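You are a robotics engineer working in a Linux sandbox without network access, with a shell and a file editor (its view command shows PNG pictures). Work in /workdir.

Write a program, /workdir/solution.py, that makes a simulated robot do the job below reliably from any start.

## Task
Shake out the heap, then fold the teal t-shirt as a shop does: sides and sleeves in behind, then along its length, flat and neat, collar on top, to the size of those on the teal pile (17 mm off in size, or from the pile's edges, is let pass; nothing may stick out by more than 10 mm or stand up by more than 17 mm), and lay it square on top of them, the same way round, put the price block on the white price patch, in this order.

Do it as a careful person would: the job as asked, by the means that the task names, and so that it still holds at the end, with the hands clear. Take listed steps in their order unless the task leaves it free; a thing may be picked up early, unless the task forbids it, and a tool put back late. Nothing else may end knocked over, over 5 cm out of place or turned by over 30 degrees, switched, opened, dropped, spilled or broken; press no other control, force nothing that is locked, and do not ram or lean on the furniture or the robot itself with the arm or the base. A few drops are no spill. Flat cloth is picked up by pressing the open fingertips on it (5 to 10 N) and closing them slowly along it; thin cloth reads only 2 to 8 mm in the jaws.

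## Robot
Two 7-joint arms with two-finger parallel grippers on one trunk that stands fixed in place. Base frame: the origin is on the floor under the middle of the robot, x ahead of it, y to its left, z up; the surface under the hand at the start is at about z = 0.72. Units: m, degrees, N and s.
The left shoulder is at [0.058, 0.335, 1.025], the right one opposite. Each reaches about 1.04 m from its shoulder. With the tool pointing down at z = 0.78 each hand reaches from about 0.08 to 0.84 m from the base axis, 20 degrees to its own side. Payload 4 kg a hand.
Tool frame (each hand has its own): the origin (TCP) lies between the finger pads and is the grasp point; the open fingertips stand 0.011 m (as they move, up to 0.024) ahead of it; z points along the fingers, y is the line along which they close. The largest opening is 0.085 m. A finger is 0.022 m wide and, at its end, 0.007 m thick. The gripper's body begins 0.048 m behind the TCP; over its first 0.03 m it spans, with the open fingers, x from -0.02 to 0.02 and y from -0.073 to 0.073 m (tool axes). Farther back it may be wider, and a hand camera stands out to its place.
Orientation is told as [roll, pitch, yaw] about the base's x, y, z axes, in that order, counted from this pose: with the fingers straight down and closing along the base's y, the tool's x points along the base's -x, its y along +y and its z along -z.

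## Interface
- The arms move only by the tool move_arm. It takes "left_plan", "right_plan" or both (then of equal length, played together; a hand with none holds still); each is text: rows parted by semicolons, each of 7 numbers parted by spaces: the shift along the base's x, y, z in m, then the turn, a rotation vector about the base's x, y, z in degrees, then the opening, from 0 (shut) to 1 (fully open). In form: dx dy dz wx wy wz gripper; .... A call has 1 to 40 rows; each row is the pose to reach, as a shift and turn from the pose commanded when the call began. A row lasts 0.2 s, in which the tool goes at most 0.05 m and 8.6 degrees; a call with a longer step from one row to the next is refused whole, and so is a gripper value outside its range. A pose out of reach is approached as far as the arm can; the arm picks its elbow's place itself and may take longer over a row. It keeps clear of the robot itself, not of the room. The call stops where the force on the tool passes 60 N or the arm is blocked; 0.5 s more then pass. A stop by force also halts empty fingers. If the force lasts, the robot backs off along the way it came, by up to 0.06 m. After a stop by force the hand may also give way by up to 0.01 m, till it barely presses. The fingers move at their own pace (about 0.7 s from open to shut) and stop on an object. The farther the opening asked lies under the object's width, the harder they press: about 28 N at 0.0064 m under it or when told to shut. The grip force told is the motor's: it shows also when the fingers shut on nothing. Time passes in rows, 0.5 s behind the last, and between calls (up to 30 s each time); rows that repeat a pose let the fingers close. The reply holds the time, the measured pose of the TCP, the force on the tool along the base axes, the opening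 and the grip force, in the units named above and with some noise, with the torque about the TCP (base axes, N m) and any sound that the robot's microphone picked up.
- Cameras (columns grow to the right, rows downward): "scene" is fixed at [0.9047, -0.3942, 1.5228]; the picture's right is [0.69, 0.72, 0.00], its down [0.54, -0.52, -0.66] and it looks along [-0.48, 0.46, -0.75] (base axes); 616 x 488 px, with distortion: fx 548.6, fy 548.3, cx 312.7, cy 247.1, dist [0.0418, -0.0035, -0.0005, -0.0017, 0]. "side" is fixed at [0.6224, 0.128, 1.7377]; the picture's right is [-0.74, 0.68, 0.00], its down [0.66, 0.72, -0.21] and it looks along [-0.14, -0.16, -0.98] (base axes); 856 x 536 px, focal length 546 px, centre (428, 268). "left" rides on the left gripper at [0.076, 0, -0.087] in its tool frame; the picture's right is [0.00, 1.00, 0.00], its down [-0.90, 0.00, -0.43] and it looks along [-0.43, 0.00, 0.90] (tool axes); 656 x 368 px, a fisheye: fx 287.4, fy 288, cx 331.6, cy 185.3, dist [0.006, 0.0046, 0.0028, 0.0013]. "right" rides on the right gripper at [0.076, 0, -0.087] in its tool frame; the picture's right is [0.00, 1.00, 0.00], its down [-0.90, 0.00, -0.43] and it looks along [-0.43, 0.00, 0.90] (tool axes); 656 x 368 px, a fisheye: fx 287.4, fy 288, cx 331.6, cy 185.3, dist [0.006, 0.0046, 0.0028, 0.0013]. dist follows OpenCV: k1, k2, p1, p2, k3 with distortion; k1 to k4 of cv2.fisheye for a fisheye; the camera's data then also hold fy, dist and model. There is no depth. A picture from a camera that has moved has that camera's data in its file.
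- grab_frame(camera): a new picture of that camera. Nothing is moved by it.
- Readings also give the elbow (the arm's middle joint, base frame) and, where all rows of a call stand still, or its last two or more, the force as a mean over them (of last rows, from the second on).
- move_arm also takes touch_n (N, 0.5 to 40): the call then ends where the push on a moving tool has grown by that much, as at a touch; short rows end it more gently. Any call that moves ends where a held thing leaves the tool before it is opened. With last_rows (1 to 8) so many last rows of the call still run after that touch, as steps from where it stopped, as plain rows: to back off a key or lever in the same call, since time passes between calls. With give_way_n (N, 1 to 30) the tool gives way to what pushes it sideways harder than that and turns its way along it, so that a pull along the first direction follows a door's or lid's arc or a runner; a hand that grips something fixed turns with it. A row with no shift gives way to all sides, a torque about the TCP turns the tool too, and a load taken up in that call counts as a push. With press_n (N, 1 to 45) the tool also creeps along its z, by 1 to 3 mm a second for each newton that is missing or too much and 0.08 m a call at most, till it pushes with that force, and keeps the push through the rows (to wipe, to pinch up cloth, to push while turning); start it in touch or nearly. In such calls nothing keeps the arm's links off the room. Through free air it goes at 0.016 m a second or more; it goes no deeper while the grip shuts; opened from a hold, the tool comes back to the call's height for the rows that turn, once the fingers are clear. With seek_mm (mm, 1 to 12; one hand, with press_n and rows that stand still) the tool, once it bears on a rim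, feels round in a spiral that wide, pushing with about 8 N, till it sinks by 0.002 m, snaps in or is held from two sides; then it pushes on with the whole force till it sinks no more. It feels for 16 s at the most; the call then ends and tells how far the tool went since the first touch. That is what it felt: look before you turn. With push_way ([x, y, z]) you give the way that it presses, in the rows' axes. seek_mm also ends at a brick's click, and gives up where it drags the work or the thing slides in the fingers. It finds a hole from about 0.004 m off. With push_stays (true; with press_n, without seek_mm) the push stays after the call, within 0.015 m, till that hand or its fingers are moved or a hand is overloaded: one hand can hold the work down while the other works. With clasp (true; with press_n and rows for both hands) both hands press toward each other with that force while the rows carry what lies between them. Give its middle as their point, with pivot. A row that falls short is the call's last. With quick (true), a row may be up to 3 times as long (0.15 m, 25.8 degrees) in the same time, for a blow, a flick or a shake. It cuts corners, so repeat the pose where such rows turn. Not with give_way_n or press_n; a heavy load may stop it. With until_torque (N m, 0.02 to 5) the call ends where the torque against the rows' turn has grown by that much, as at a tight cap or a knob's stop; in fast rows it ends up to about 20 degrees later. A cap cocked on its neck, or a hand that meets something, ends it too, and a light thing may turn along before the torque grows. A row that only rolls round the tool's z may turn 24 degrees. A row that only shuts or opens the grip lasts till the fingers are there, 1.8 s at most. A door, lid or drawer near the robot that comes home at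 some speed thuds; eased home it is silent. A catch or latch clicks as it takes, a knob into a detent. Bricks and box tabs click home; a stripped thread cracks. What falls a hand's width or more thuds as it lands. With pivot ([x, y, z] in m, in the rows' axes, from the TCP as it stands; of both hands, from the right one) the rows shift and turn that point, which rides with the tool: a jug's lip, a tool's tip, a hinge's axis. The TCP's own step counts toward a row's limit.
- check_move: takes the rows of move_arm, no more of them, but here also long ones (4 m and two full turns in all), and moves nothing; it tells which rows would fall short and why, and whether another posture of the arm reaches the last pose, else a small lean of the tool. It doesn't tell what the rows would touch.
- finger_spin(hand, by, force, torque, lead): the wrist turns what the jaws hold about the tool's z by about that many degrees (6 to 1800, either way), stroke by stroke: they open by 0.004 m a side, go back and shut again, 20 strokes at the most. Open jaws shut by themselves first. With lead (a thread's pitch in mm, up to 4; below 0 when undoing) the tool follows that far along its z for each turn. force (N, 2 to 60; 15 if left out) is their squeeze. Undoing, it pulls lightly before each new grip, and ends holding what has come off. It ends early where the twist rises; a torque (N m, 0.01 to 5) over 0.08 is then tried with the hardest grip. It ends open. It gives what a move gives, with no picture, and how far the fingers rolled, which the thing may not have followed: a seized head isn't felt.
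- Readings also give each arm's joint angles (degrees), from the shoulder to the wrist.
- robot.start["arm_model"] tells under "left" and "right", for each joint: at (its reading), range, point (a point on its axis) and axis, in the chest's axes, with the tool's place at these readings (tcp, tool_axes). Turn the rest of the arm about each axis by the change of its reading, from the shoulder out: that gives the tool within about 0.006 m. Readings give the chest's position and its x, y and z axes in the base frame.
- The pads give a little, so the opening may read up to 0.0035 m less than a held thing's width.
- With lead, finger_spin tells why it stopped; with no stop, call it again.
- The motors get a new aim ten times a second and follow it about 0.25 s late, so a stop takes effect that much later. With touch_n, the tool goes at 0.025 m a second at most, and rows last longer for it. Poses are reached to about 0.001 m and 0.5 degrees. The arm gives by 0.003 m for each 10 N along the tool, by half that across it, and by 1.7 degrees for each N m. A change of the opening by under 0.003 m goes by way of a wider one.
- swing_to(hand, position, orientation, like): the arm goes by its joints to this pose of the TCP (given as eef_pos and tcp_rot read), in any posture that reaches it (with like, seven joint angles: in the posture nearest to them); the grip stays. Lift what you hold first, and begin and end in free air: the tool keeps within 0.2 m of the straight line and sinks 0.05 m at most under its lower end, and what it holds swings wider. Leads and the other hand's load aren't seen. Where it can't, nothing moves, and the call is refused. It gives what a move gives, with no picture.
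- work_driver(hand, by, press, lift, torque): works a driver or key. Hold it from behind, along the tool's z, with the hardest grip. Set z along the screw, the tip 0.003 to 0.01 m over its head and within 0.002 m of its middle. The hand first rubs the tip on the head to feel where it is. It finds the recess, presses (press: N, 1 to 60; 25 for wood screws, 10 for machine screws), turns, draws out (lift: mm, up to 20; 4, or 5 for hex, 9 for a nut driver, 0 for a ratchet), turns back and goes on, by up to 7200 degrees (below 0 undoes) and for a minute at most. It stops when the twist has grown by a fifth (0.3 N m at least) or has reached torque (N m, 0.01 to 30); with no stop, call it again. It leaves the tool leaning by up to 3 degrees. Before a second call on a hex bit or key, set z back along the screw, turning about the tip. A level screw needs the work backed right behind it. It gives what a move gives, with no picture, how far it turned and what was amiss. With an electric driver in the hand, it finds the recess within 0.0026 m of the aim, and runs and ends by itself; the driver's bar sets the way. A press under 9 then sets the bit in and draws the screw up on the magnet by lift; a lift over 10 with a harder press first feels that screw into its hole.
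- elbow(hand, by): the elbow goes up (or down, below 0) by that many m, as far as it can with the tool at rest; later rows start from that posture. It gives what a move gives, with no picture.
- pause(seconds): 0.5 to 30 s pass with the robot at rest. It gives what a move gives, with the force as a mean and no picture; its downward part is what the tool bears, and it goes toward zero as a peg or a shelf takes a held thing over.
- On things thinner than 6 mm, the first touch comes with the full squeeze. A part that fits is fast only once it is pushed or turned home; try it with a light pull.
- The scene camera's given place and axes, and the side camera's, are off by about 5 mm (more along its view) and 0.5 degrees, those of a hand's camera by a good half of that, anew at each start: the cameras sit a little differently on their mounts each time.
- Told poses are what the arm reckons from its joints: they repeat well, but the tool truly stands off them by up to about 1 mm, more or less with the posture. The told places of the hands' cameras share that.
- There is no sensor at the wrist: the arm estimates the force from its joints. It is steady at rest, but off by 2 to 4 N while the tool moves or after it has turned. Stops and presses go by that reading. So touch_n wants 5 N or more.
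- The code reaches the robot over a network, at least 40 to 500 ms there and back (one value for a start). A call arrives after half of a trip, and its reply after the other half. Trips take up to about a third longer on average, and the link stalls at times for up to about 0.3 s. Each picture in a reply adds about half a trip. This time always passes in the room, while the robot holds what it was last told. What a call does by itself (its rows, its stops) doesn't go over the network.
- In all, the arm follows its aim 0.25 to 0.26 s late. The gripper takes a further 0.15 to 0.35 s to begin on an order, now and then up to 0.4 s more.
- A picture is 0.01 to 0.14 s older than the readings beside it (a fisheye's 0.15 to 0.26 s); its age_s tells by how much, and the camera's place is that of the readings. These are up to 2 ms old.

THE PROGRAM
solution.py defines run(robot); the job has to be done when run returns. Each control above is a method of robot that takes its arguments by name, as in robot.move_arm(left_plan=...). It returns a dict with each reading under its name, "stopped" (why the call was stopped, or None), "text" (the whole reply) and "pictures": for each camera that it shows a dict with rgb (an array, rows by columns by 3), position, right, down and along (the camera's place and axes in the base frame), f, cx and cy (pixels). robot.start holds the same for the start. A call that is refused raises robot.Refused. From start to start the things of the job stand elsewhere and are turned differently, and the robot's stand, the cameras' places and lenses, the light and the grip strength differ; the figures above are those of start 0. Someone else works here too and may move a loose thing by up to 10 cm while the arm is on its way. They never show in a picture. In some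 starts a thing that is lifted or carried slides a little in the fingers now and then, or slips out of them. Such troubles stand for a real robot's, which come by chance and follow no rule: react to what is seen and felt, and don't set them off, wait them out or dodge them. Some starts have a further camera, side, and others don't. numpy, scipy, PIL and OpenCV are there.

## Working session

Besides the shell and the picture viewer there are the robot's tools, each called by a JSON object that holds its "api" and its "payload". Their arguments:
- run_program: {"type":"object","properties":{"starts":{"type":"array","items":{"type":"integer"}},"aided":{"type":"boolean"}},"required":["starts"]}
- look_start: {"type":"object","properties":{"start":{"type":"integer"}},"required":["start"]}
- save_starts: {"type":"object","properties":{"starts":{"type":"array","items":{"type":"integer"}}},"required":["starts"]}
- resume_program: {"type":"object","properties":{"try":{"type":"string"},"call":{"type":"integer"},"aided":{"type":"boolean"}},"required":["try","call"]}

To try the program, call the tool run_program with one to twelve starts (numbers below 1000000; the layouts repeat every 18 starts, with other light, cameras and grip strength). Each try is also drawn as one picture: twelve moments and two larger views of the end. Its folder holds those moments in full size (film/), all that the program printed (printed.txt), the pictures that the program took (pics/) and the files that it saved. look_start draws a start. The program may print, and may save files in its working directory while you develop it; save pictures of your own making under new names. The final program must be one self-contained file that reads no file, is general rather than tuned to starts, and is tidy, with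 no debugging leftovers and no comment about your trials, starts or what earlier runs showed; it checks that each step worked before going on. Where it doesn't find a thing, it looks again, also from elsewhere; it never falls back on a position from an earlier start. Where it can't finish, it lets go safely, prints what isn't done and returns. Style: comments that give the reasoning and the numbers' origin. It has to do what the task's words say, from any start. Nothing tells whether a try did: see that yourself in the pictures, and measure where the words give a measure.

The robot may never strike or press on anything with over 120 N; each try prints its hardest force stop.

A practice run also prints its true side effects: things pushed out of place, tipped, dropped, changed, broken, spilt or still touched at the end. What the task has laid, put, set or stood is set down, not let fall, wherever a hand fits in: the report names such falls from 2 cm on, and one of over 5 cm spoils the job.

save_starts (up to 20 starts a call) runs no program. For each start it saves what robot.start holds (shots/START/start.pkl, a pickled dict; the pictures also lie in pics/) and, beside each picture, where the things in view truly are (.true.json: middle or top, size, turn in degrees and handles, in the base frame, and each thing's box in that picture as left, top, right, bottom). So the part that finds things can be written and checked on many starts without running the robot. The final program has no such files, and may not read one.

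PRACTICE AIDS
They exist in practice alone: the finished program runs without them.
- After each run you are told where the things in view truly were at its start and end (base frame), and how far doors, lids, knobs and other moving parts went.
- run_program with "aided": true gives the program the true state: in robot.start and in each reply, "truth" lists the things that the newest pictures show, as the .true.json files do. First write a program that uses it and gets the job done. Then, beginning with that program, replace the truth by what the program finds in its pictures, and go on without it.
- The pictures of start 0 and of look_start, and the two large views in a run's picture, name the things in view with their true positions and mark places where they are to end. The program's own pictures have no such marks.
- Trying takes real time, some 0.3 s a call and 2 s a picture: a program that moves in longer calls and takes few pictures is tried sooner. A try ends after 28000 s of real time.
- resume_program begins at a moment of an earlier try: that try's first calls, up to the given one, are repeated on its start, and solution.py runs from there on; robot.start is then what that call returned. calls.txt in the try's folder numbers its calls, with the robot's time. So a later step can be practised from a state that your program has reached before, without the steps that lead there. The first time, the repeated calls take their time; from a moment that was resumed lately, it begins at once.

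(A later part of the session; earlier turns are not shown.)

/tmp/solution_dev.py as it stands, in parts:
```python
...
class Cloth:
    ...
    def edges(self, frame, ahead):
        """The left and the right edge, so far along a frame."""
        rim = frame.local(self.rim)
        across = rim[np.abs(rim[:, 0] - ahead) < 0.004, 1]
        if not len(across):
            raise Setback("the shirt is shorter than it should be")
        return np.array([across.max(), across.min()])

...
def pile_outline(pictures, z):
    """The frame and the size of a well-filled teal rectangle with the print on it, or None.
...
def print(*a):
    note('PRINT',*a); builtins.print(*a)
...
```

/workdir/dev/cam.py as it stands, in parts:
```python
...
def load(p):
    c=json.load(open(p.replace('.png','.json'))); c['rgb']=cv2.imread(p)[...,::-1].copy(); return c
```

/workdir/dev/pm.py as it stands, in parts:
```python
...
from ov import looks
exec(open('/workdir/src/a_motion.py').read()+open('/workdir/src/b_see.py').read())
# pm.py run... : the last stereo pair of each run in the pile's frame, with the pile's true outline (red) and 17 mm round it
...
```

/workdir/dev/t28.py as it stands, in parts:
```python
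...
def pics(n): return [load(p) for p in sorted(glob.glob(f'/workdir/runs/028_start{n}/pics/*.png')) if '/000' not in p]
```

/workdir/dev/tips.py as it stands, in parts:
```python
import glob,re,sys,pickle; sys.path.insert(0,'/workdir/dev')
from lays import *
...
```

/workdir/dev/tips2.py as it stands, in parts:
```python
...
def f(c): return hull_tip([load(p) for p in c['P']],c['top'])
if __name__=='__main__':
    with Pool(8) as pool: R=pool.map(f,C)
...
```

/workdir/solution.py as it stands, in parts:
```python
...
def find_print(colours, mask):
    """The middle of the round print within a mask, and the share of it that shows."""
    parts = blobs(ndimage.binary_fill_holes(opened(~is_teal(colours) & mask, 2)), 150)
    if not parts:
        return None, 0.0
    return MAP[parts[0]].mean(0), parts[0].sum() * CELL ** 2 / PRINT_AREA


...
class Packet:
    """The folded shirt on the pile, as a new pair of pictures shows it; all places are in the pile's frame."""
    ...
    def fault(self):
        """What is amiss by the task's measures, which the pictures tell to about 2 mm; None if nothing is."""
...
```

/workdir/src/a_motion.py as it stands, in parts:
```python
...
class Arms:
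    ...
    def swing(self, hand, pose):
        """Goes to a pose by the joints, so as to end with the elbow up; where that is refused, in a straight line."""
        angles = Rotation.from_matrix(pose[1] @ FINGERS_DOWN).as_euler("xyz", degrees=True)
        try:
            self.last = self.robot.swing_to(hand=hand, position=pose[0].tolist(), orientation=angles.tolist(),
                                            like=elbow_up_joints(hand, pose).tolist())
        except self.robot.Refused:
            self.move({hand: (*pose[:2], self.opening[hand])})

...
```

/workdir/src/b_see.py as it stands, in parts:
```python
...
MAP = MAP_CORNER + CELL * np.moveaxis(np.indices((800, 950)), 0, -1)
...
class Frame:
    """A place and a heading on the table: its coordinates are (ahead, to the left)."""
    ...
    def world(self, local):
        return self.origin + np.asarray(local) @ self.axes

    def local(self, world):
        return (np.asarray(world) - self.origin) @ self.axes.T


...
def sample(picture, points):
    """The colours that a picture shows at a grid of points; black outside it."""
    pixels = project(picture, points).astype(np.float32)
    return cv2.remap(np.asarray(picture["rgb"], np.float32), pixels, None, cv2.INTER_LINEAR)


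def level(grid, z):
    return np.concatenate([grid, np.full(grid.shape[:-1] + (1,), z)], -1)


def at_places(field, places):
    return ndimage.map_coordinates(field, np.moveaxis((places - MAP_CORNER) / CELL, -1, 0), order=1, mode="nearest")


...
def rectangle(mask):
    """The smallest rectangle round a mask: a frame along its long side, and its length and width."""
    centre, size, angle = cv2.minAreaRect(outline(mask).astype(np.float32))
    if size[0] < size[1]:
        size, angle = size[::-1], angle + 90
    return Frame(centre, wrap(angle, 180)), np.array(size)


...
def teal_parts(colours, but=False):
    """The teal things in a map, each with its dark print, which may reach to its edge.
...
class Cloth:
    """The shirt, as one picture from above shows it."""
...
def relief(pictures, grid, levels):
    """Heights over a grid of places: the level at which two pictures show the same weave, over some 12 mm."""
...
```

View /workdir/runs/045_start3603/film.png

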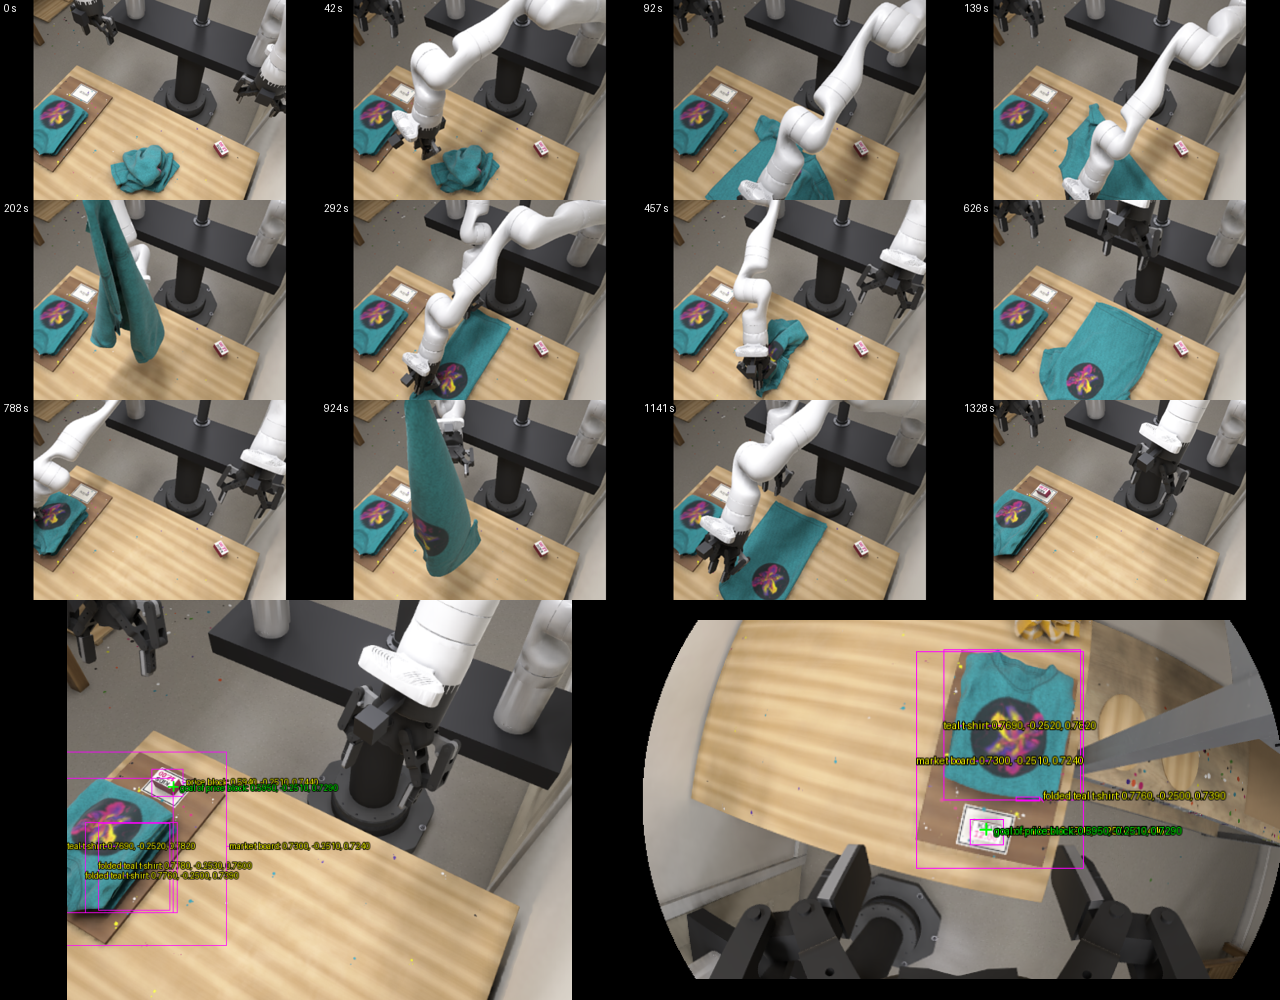

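```bash
cd /workdir && cat > dev/pm2.py <<'EOF'
import sys,glob,re,json; sys.path.insert(0,'/workdir/dev')
from cam import load
exec(open('/workdir/src/a_motion.py').read()+open('/workdir/src/b_see.py').read())
T={3602:(0.765,-0.224,-84),3605:(0.751,-0.249,-88),3607:(0.752,-0.244,-94),3608:(0.78,-0.243,-92),3611:(0.773,-0.239,-87),3612:(0.753,-0.238,-88),
3614:(0.781,-0.258,-88),3616:(0.771,-0.227,-92),3600:(0.751,-0.254,-89),3601:(0.753,-0.229,-95),3603:(0.778,-0.253,-88),3610:(0.78,-0.231,-84)}
def pairs(d):
    F=sorted(glob.glob(d+'/pics/*_right.png'),key=lambda s:int(s.split('/')[-1].split('_')[0])); pos=[np.array(json.load(open(f[:-3]+'json'))['position']) for f in F]
    return [(F[i],F[i+1]) for i in range(len(F)-1) if np.abs(pos[i]-pos[i+1]-(0,0.1,0)).max()<0.008]
if __name__=='__main__':
  o=[]
  jobs=[(int(a.split(':')[0]),int(a.split(':')[1])) for a in sys.argv[1:]] or [(s,-1) for s in T]
  for s,k in jobs:
    d='runs/045_start%d'%s; t=T[s]; PP=pairs(d); P=PP[k]; pics=[load(p) for p in P]; fr=Frame(t[:2],t[2]+90)
    z=0.771+0.010; g=fr.world(np.moveaxis(np.mgrid[-145:145,-130:130]*0.001,0,-1))
    V=[sample(p,level(MAP,z)) for p in pics]; M=[max(teal_parts(v),key=lambda m:at_places(m*1.0,g).sum()) for v in V]; c=Cloth(V[0],M[0]&M[1]); rim=fr.local(c.rim)
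    H=relief(pics,g,np.arange(0.75,0.83,0.001)); Hm=ndimage.median_filter(H[::3,::3],7); L=fr.local(g[::3,::3]); inn=(np.abs(L[...,0])<0.09)&(np.abs(L[...,1])<0.07)&(L[...,0]<0.065)
    print(s,len(PP),P[0][-14:],'ends',(np.array([rim[:,0].min(),rim[:,0].max()])*1000).round(),'sides',(np.array([rim[:,1].min(),rim[:,1].max()])*1000).round(),'L',round(np.ptp(rim[:,0])*1000),'W',round(np.ptp(rim[:,1])*1000),'print',(fr.local(c.print_place)*1000).round(),'h med/max',((np.percentile(Hm[inn],(50,100))-0.771)*1000).round())
    im=sample(pics[0],level(g,z+0.008)); im[:,:130]=sample(pics[1],level(g,z+0.008))[:,:130]; im=np.clip(im*150/np.median(im[...,1]),0,255).astype(np.uint8)[::-1,::-1,::-1].copy()
    cv2.rectangle(im,(130-94,145-114),(130+94,145+114),(0,0,255),1)
    H=H[::-1,::-1]-0.771; h=cv2.applyColorMap(np.clip((H+0.005)/0.055*255,0,255).astype(np.uint8),cv2.COLORMAP_TURBO); h[at_places(c.mask*1.0,g)[::-1,::-1]<0.5]=0
    im=cv2.resize(im,None,fx=1.25,fy=1.25,interpolation=cv2.INTER_CUBIC); h=cv2.resize(h,(150,167)); h=np.pad(h,((0,im.shape[0]-167),(0,0),(0,0))); cv2.putText(h,'%d:%d'%(s,k),(2,200),0,0.55,(255,255,255)); o.append(np.hstack([im,h]))
  n=min(4,len(o)); o+=[o[0]*0]*(-len(o)%n)
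  cv2.imwrite('/workdir/pics/m045.png',np.vstack([np.hstack(o[i:i+n]) for i in range(0,len(o),n)]))
EOF
python3 dev/pm2.py
```

```text
3602 7 /169_right.png ends [-122.  114.] sides [-96. 105.] L 236 W 201 print [-25.   4.] h med/max [28. 34.]
3605 5 /151_right.png ends [-128.  108.] sides [-100.   97.] L 236 W 197 print [-32.   3.] h med/max [20. 27.]
3607 4 /190_right.png ends [-126.  113.] sides [-94.  93.] L 239 W 187 print [-31.  -3.] h med/max [26. 34.]
3608 4 /143_right.png ends [-114.  117.] sides [-87. 103.] L 232 W 190 print [-25.   7.] h med/max [19. 25.]
3611 6 /251_right.png ends [-125.  116.] sides [-94. 101.] L 240 W 195 print [-28.  -3.] h med/max [30. 37.]
3612 7 /165_right.png ends [-116.  119.] sides [-92. 102.] L 235 W 194 print [-25.   1.] h med/max [24. 33.]
3614 4 /215_right.png ends [-119.  108.] sides [-97.  91.] L 228 W 188 print [-35. -11.] h med/max [19. 27.]
3616 5 /154_right.png ends [-115.  120.] sides [-104.   90.] L 234 W 194 print [-23.  -2.] h med/max [20. 29.]
3600 7 /259_right.png ends [-117.  113.] sides [-99.  96.] L 231 W 195 print [-24.  -8.] h med/max [24. 32.]
3601 7 /169_right.png ends [-120.  111.] sides [-87. 103.] L 230 W 190 print [-28. -23.] h med/max [18. 28.]
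3603 19 /586_right.png ends [-122.  116.] sides [-92.  96.] L 237 W 187 print [-31.   4.] h med/max [22. 30.]
3610 7 /165_right.png ends [-112.  118.] sides [-88. 101.] L 230 W 189 print [-25.  -3.] h med/max [20. 34.]
```

View /workdir/pics/m045.png

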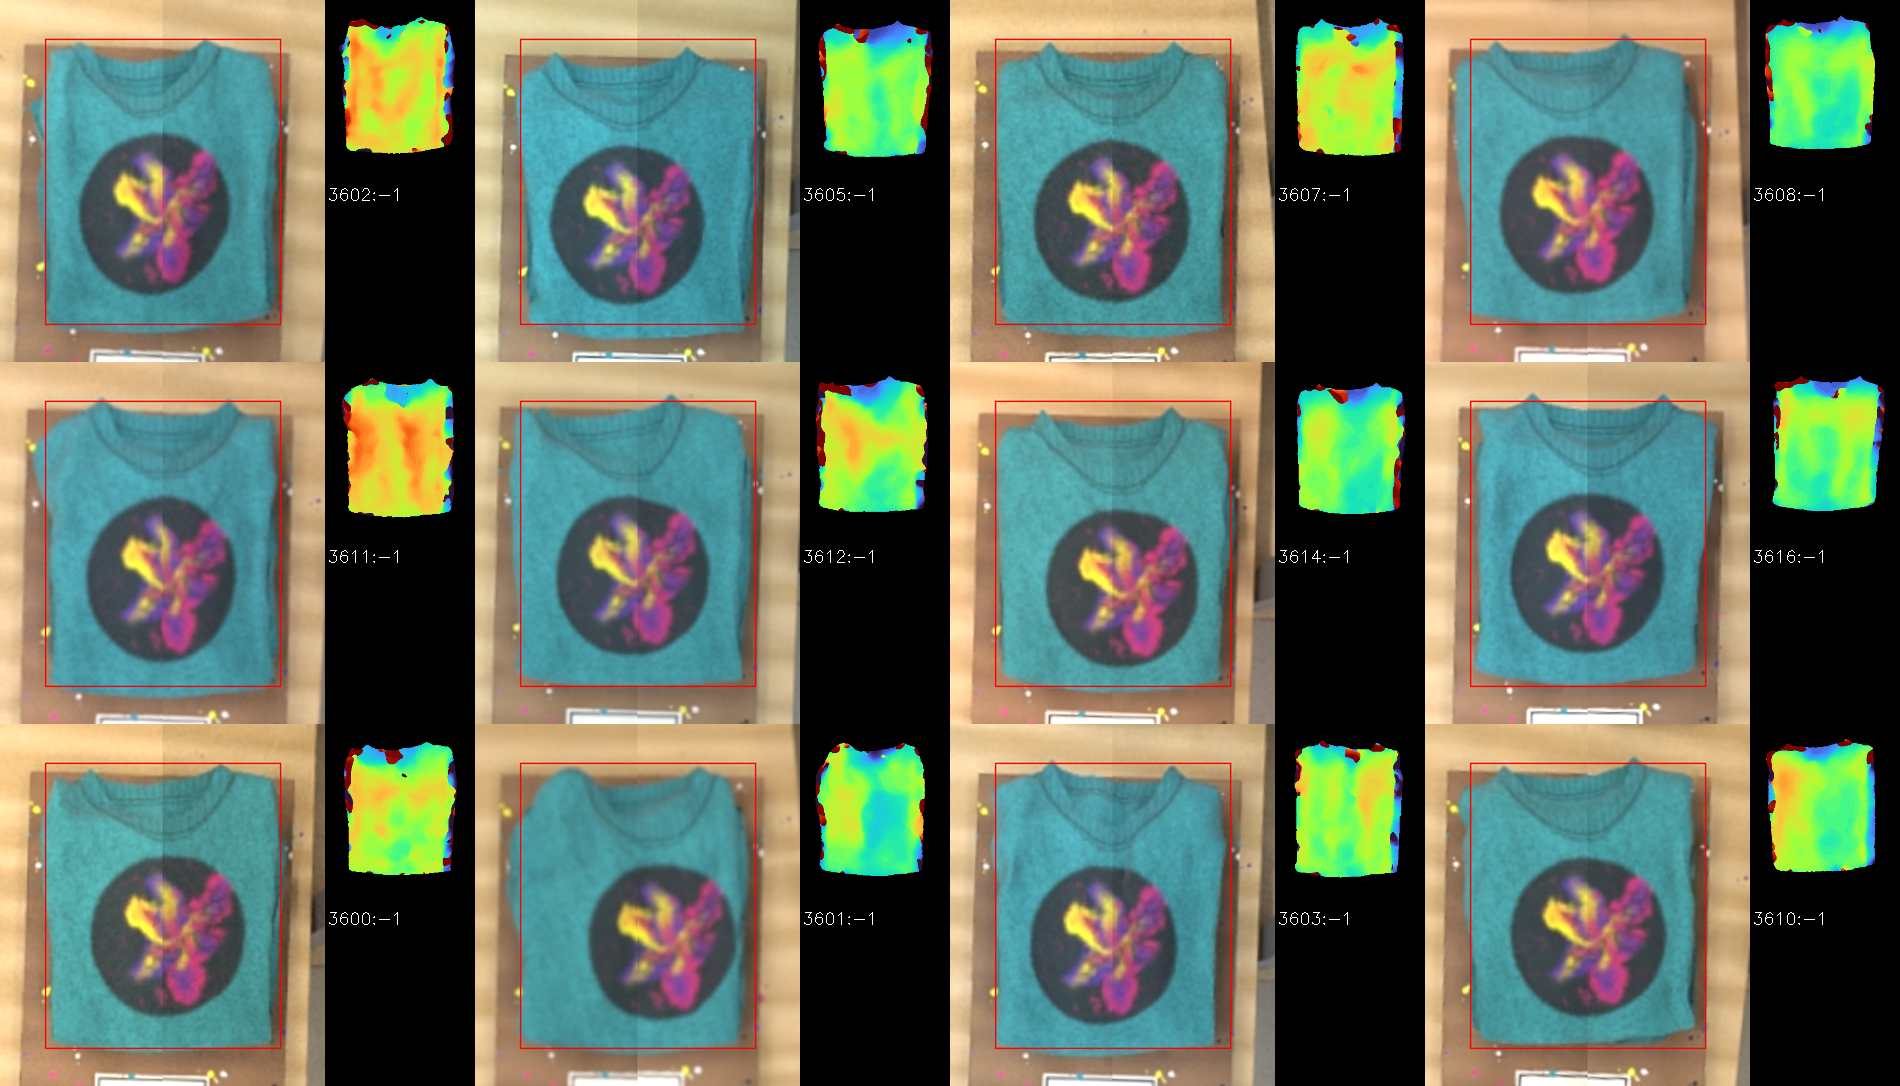

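```bash
cd /workdir && cat > dev/pm3.py <<'EOF'
import sys; sys.path.insert(0,'/workdir/dev')
from pm2 import *
o=[]
for s in T:
    d='runs/045_start%d'%s; t=T[s]; PP=pairs(d)
    first=[load(p) for p in PP[0]]; last=[load(p) for p in PP[-1]]
    fr,size=pile_outline(first,0.756); tf=Frame(t[:2],t[2]+90)
    g=fr.world(np.moveaxis(np.mgrid[-145:145,-130:130]*0.001,0,-1)); L=fr.local(g[::3,::3]); inn=(np.abs(L[...,0])<0.09)&(np.abs(L[...,1])<0.07)&(L[...,0]<0.065)
    H0=ndimage.median_filter(relief(first,g,np.arange(0.75,0.83,0.001))[::3,::3],7); H=ndimage.median_filter(relief(last,g,np.arange(0.75,0.83,0.001))[::3,::3],7)
    V=[sample(p,level(MAP,0.783)) for p in last]; M=[max(teal_parts(v),key=lambda m:at_places(m*1.0,g).sum()) for v in V]; c=Cloth(V[0],M[0]&M[1]); rim=fr.local(c.rim)
    half=np.array([0.229,0.189])/2; ov=(np.array([rim.max(0),-rim.min(0)])-half)*1000
    E=np.array([c.edges(fr,x) for x in np.arange(-0.095,0.09,0.005)])*1000; stick=np.abs(E).max(0)-np.median(np.abs(E),0)
    print(s,'cam off',(tf.local(fr.origin)*1000).round(),round(fr.angle-tf.angle,1),'pile',(size*1000).round(),'| over far,left,near,right',ov.ravel().round(),'size-pile',ov.sum(0).round(),'past own side',stick.round(),'| thick med/max',((np.percentile(H[inn],(50,100))-np.median(H0[inn]))*1000).round())
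    if s in (3602,3601,3611):
        for p in last:
            g2=fr.world(np.moveaxis(np.mgrid[-140:140:0.5,-130:130:0.5]*0.001,0,-1)); im=sample(p,level(g2,0.783)); im=np.clip(im*150/np.median(im[...,1]),0,255).astype(np.uint8)[::-1,::-1,::-1].copy()
            cv2.rectangle(im,(260-189,280-229),(260+189,280+229),(0,0,255),1); cv2.rectangle(im,(260-209,280-249),(260+209,280+249),(0,255,255),1); cv2.putText(im,str(s),(5,20),0,0.7,(0,0,0),2); o.append(im)
cv2.imwrite('pics/m045b.png',np.vstack([np.hstack(o[0::2]),np.hstack(o[1::2])]))
EOF
python3 dev/pm3.py; for s in 3611 3610 3603; do echo $s; cat runs/045_start$s/printed.txt; done
```

```text
3602 cam off [-2.  3.] -0.5 pile [229. 185.] | over far,left,near,right [1. 8. 5. 4.] size-pile [ 6. 12.] past own side [9. 4.] | thick med/max [29. 37.]
3605 cam off [-6. -0.] 0.4 pile [225. 182.] | over far,left,near,right [-2.  2.  7.  5.] size-pile [5. 7.] past own side [8. 3.] | thick med/max [28. 35.]
3607 cam off [-4.  2.] 0.5 pile [226. 183.] | over far,left,near,right [ 0. -4.  7.  1.] size-pile [ 7. -3.] past own side [2. 2.] | thick med/max [30. 38.]
3608 cam off [-2.  5.] -0.3 pile [223. 181.] | over far,left,near,right [ 4.  3. -3. -4.] size-pile [ 2. -0.] past own side [2. 3.] | thick med/max [30. 35.]
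3611 cam off [-4. -0.] -0.1 pile [229. 185.] | over far,left,near,right [ 4.  6.  6. -1.] size-pile [10.  4.] past own side [10.  1.] | thick med/max [30. 37.]
3612 cam off [-1.  3.] -0.2 pile [226. 183.] | over far,left,near,right [ 5.  4. -0.  0.] size-pile [5. 4.] past own side [3. 2.] | thick med/max [30. 39.]
3614 cam off [-4.  1.] -0.2 pile [222. 181.] | over far,left,near,right [-4. -5.  0.  2.] size-pile [-3. -3.] past own side [2. 4.] | thick med/max [30. 38.]
3616 cam off [ 0. -4.] 0.3 pile [225. 183.] | over far,left,near,right [ 4. -1. -0.  5.] size-pile [4. 4.] past own side [2. 7.] | thick med/max [28. 36.]
3600 cam off [-3. -0.] -1.0 pile [224. 181.] | over far,left,near,right [ 2.  3. -1.  2.] size-pile [1. 5.] past own side [5. 4.] | thick med/max [27. 35.]
3601 cam off [-2.  3.] 0.3 pile [223. 181.] | over far,left,near,right [-2.  4.  2. -5.] size-pile [ 0. -1.] past own side [6. 3.] | thick med/max [27. 36.]
3603 cam off [-4.  1.] -0.2 pile [225. 182.] | over far,left,near,right [ 4.  0.  3. -2.] size-pile [ 7. -2.] past own side [4. 5.] | thick med/max [28. 36.]
3610 cam off [-2.  5.] -0.1 pile [224. 183.] | over far,left,near,right [ 4.  1. -4. -2.] size-pile [ 0. -1.] past own side [4. 1.] | thick med/max [28. 41.]
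3611
Setback: a move was stopped in row 20 (left hand): the held thing left the tool; the commanded pose is now the measured one
3610
Setback: the price block is not in the right hand
3603
Folding anew: the shirt reaches 13 mm past the pile
Folding anew: the shirt reaches 18 mm past the pile
```

View /workdir/pics/m045b.png

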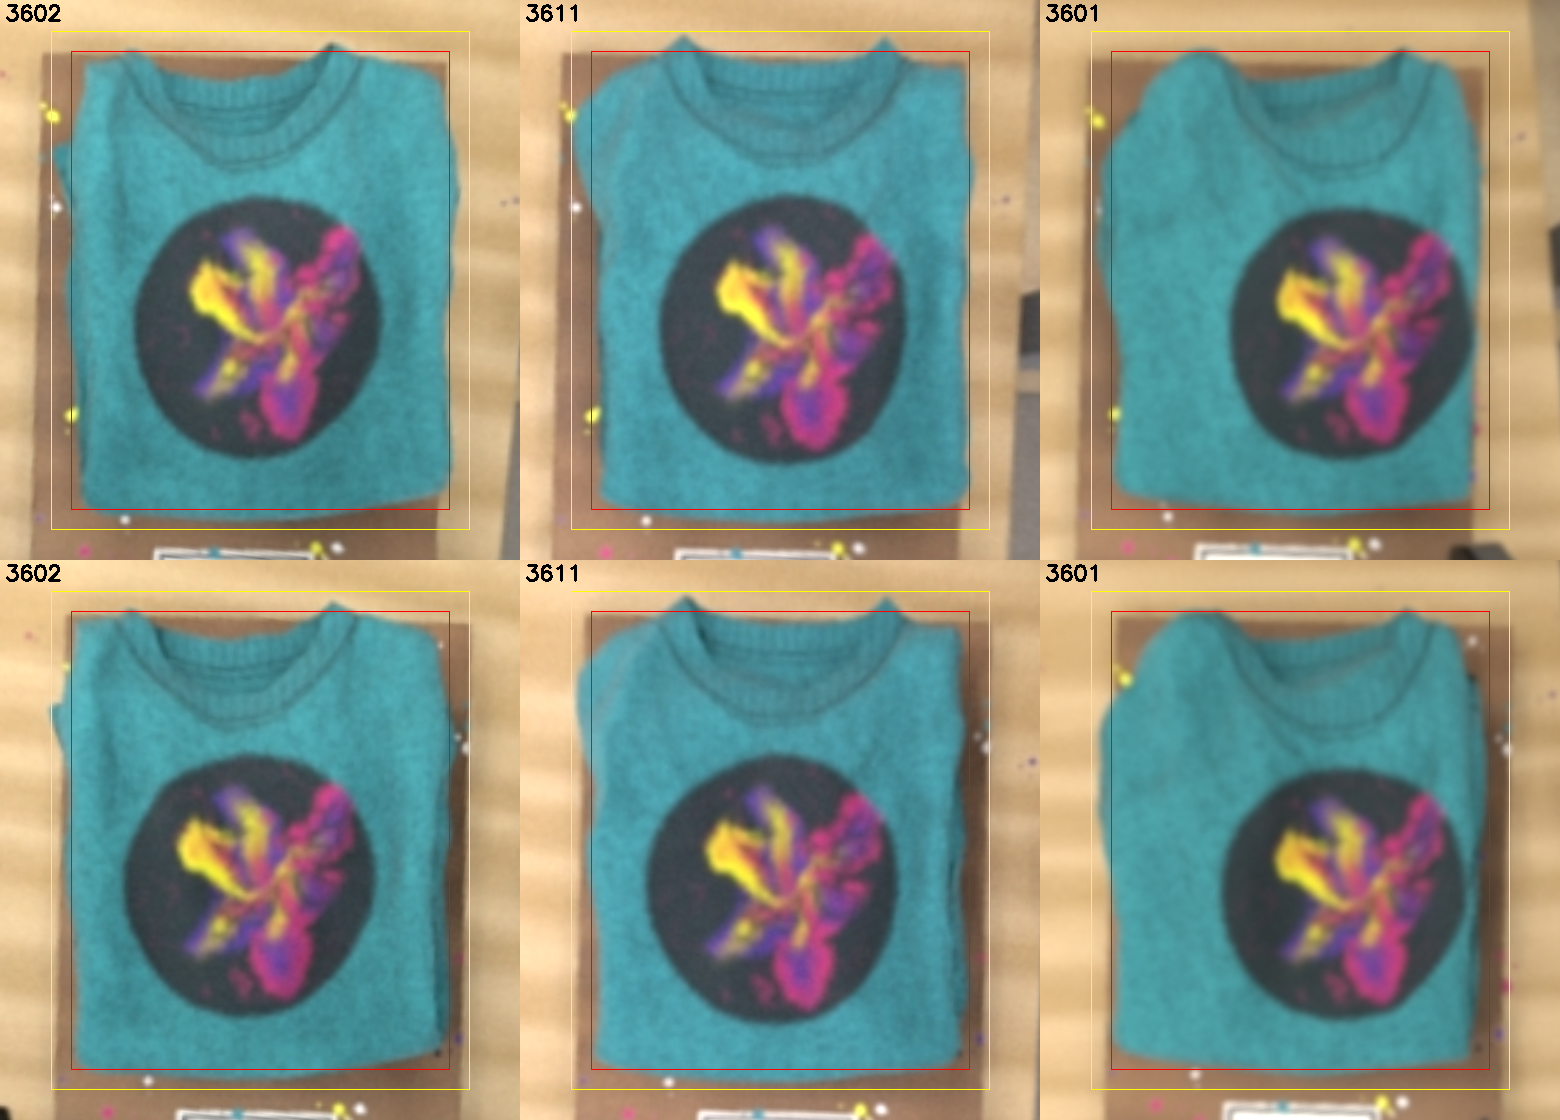

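```bash
cd /workdir && cat > dev/pm4.py <<'EOF'
import sys,glob; sys.path.insert(0,'/workdir/dev'); sys.path.insert(0,'/workdir')
from pm2 import pairs,load
import solution as S, numpy as np, types
from multiprocessing import Pool
def f(d):
    PP=pairs(d)
    if len(PP)<3: return d+' none'
    first=[load(p) for p in PP[0]]; last=[load(p) for p in PP[-1]]
    fr,size=S.pile_outline(first,0.756); pile=types.SimpleNamespace(frame=fr,size=size,top=0.770)
    S.stereo_pair=lambda a,p:last; k=S.Packet(None,pile)
    V=[S.sample(p,S.level(S.MAP,0.782)) for p in last]; M=[max(S.teal_parts(v),key=lambda m:S.at_places(m*1.0,fr.origin[None]).sum()) for v in V]; c=S.Cloth(V[0],M[0]&M[1])
    xs=np.arange(-0.095,0.09,0.005); E=np.abs(np.array([c.edges(fr,x) for x in xs]))*1000; stick=E.max(0)-np.median(E,0)
    pr=np.mean([fr.local(S.find_print(v,m)[0]) for v,m in zip(V,M)],0)
    return '%s n%2d over %s stick %s print %4.0f (one view %4.0f) hump %2.0f %2.0f %s'%(d[5:].ljust(14),len(PP),np.array2string(k.overhang.ravel()*1000,formatter={'float':lambda v:'%3.0f'%v}),np.array2string(stick,formatter={'float':lambda v:'%4.1f'%v}),pr[1]*1000,fr.local(c.print_place)[1]*1000,np.ptp(np.percentile(k.heights,(50,97)))*1000,np.ptp(np.percentile(k.heights,(50,100)))*1000,k.fault())
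if __name__=='__main__':
    with Pool(4) as P:
        for r in P.map(f,sorted(sum([glob.glob('runs/%s_*'%b) for b in ('038','041','044','045')],[]))): print(r)
EOF
time python3 dev/pm4.py
```

```text
038_start20    n 4 over [  1   2   6   5] stick [ 7.4  5.2] print  -10 (one view  -12) hump  4  4 None
038_start25    n 4 over [  0   6   3   2] stick [10.6  3.5] print   -0 (one view   -3) hump  4  5 None
038_start26    n 5 over [ -1   0  -2   4] stick [ 4.5  5.8] print    2 (one view    1) hump  5  7 None
038_start27    n 4 over [  3   3  -1  -5] stick [ 8.0  1.0] print   -6 (one view   -8) hump  6  7 None
038_start31    n 6 over [ -4  -5   2   6] stick [ 3.5  4.7] print   -9 (one view  -11) hump  5  7 None
038_start35    n 7 over [ -0   3  -0  -3] stick [ 5.5  5.7] print   -2 (one view   -4) hump  6  7 None
038_start36    n 3 over [-14  -8  -5 -10] stick [ 2.8  1.2] print   -1 (one view    1) hump  5  9 the shirt does not cover the pile with its front
038_start37    n 5 over [ -0   1   3  -1] stick [ 4.5  2.2] print  -11 (one view  -14) hump  6  7 None
038_start39    n 7 over [  2  -4  -1   2] stick [ 3.3  4.2] print  -20 (one view  -23) hump  6  7 None
038_start40    n 8 over [  1   3   0  -3] stick [ 5.0  6.3] print   -4 (one view   -6) hump  7  7 None
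038_start42    n 4 over [ -1   5   3  -0] stick [ 7.4  1.7] print    0 (one view   -2) hump  5  6 None
038_start51    n 4 over [  2   2   3   6] stick [ 5.1  6.7] print  -11 (one view  -13) hump  7  8 None
041_start38    n 4 over [  6   5  -1   3] stick [ 8.6  1.5] print   -4 (one view   -6) hump  2  3 None
041_start41    n 6 over [  2   4   2  -1] stick [ 3.8  4.6] print    1 (one view    1) hump  4  5 None
041_start43    n 6 over [ -1  -2   2  -2] stick [ 2.5  1.7] print    4 (one view    3) hump  7  8 None
041_start44    n 4 over [  4   3   2   5] stick [ 7.6  2.5] print   -1 (one view   -3) hump  4  5 None
041_start45    n 7 over [  8  -4  -1  -6] stick [ 1.0  1.0] print    4 (one view    1) hump 10 11 None
041_start46    n 7 over [  1   9  -3  -2] stick [ 6.6  1.5] print   -5 (one view   -8) hump  7 11 None
041_start47    n 7 over [ -2   6  -1   6] stick [ 5.0  5.8] print   -1 (one view   -3) hump  8  8 None
041_start48    n 6 over [  3   5  -4   0] stick [ 2.4  2.6] print    7 (one view    6) hump  6  7 None
041_start49    n 7 over [  5   3  -2  -3] stick [ 6.2  2.1] print   -3 (one view   -5) hump  7  9 None
041_start50    n 6 over [  6   6  -3  -3] stick [ 8.4  2.3] print   -5 (one view   -5) hump  5  6 None
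041_start52    n 5 over [  7   8   0  -6] stick [ 7.3  2.4] print   -6 (one view   -8) hump  6  8 None
041_start54    n 4 over [  4  -2   3   4] stick [ 4.4  3.5] print   -4 (one view   -6) hump  6  7 None
044_start1800  n 5 over [  2   2   5   4] stick [ 6.3  4.0] print    7 (one view    5) hump  6  6 None
044_start1801  n 4 over [  3   3   1   2] stick [ 8.3  4.0] print    0 (one view   -1) hump  4  5 None
044_start1803  n 7 over [  5   6  -1  -2] stick [ 4.3  1.5] print   -5 (one view   -7) hump  7  8 None
044_start1804  n 7 over [ -1   5   5   3] stick [ 3.2  5.0] print    1 (one view   -1) hump  4  5 None
044_start1806  n 7 over [  4   0   2   3] stick [ 2.9  4.3] print   -0 (one view   -2) hump  5  7 None
044_start1809  n 5 over [  2   2   4   1] stick [ 5.0  3.0] print   -2 (one view   -4) hump  4  5 None
044_start1810  n 4 over [ -1   3  -2   1] stick [ 6.7  3.3] print   -4 (one view   -5) hump  4  5 None
044_start1813  n 5 over [ -1   2   3   4] stick [ 4.4  3.4] print   -4 (one view   -6) hump  6  7 None
044_start1815  n 5 over [  5  -1  -2  -1] stick [ 2.7  1.6] print   -6 (one view   -9) hump  5  6 None
044_start1817  n 4 over [  3  -4   2  -1] stick [ 1.5  1.6] print   -7 (one view   -9) hump  6  7 None
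044_start1822  n 7 over [  6   3  -6   6] stick [ 5.0  8.3] print    8 (one view    6) hump  6  8 None
044_start1833  n 4 over [  5   3   1  -4] stick [ 5.0  1.0] print    4 (one view    2) hump  5  5 None
045_start3600  n 7 over [  2   5  -0   5] stick [ 5.0  4.0] print   -6 (one view   -7) hump  6  8 None
045_start3601  n 7 over [ -1   6   4  -2] stick [ 5.9  3.4] print  -24 (one view  -26) hump  8  9 None
045_start3602  n 7 over [ -1   8   3   4] stick [ 9.3  3.9] print    3 (one view    1) hump  4  7 None
045_start3603  n19 over [  4   2   3  -1] stick [ 3.7  5.0] print    4 (one view    3) hump  7  8 None
045_start3605  n 5 over [ -1   4   7   7] stick [ 7.7  3.8] print    5 (one view    4) hump  4  7 None
045_start3607  n 4 over [  0  -3   7   2] stick [ 1.8  1.7] print   -3 (one view   -4) hump  5  7 None
045_start3608  n 4 over [  5   6  -1  -1] stick [ 2.0  2.8] print    3 (one view    2) hump  4  5 None
045_start3610  n 7 over [  5   3  -4  -1] stick [ 4.7  1.0] print   -6 (one view   -8) hump 12 14 None
045_start3611  n 6 over [  3   6   5  -1] stick [10.1  1.0] print   -0 (one view   -3) hump  7  8 None
045_start3612  n 7 over [  6   5  -1   1] stick [ 3.0  2.1] print   -1 (one view   -2) hump  8  9 None
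045_start3614  n 4 over [ -1  -3   2   5] stick [ 1.8  4.2] print  -10 (one view  -12) hump  7  8 None
045_start3616  n 5 over [  4   1  -0   6] stick [ 3.3  7.8] print    3 (one view    2) hump  6  7 None
real	0m51.925s
user	1m31.335s
sys	0m6.792s
```

```bash
cd /workdir && cp -r src src_045 && cd dev && python3 - <<'EOF'
from ed import *
import inspect, ed
print(inspect.getsource(ed))
EOF
cd ..; grep -n "DEV" src/e_lay.py; python3 dev/pm2.py 3603:2 3603:6 3603:9 3603:13 3601:2 3602:2 3611:2 3610:2; grep -n -i "stop\|left the" runs/045_start3611/calls.txt | head; tail -42 runs/045_start3610/calls.txt | tr '\n' ';'
```

```text
import re
def sub(f,a,b):
    f='/workdir/src/'+f; s=open(f).read(); assert s.count(a)==1,(f,a,s.count(a)); open(f,'w').write(s.replace(a,b))
def subdef(f,name,new):
    import ast
    f='/workdir/src/'+f; s=open(f).read(); L=s.split('\n')
    n=[n for n in ast.walk(ast.parse(s)) if isinstance(n,(ast.FunctionDef,ast.ClassDef)) and n.name==name]; assert len(n)==1,(name,len(n))
    L[n[0].lineno-1:n[0].end_lineno]=new.strip('\n').split('\n'); open(f,'w').write('\n'.join(L))

21:        note("top", self.top)  # DEV
31:                note("pile", self.frame.origin.round(3), round(self.frame.angle, 1), self.size.round(3))  # DEV
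77:    note("fold", fold.origin.round(3), round(fold.angle, 1), round(half, 3))  # DEV
88:        note("cross", [round(arms.width(h) * 1000, 1) for h in HANDS])  # DEV
143:        note("packet", (self.overhang * 1000).round().tolist(), (np.percentile(self.heights, [0, 3, 50, 97, 100]) * 1000).round(), round(cloth.print_share, 2), self.flares(), np.round(self.humps(), 3).tolist())  # DEV
3603 19 /179_right.png ends [-121.  110.] sides [-100.  110.] L 231 W 209 print [-24.   1.] h med/max [27. 35.]
3603 19 /217_right.png ends [-121.  113.] sides [-93. 107.] L 234 W 200 print [-21.   5.] h med/max [22. 30.]
3603 19 /353_right.png ends [-123.  112.] sides [-108.  102.] L 235 W 210 print [-24.   7.] h med/max [25. 35.]
3603 19 /391_right.png ends [-124.  112.] sides [-111.  101.] L 236 W 211 print [-22.  10.] h med/max [21. 28.]
3601 7 /133_right.png ends [-121.  113.] sides [-89. 101.] L 233 W 190 print [-31. -29.] h med/max [25. 44.]
3602 7 /131_right.png ends [-123.  109.] sides [-98. 106.] L 232 W 205 print [-28.   3.] h med/max [31. 40.]
3611 6 /225_right.png ends [-125.  116.] sides [-99. 104.] L 242 W 203 print [-29.  -4.] h med/max [33. 41.]
3610 7 /131_right.png ends [-115.  116.] sides [-96. 104.] L 231 W 201 print [-30.  -7.] h med/max [23. 34.]
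138 352.4 s grab_frame;139 354.6 s move_arm;140 355.9 s pause;141 356.1 s grab_frame;142 359.4 s move_arm;143 361.1 s move_arm;144 363.3 s move_arm;145 366.7 s move_arm;146 368.7 s move_arm;147 370.6 s move_arm;148 374.6 s move_arm;149 375.8 s pause;150 376.1 s grab_frame;151 379.2 s move_arm;152 380.4 s pause;153 380.7 s grab_frame;154 384.9 s move_arm;155 386.6 s move_arm;156 388.0 s move_arm;157 391.1 s move_arm;158 393.1 s move_arm;159 394.4 s pause;160 394.6 s grab_frame;161 396.9 s move_arm;162 398.2 s pause;163 398.5 s grab_frame;164 400.8 s move_arm;165 402.0 s pause;166 402.3 s grab_frame;167 406.6 s move_arm;168 408.5 s move_arm;169 409.9 s move_arm;170 413.5 s move_arm;171 415.5 s move_arm;172 417.6 s move_arm;173 418.8 s move_arm;174 420.0 s pause;175 420.3 s grab_frame;176 422.0 s move_arm;177 423.2 s pause;178 423.5 s grab_frame;179 425.2 s move_arm;
```

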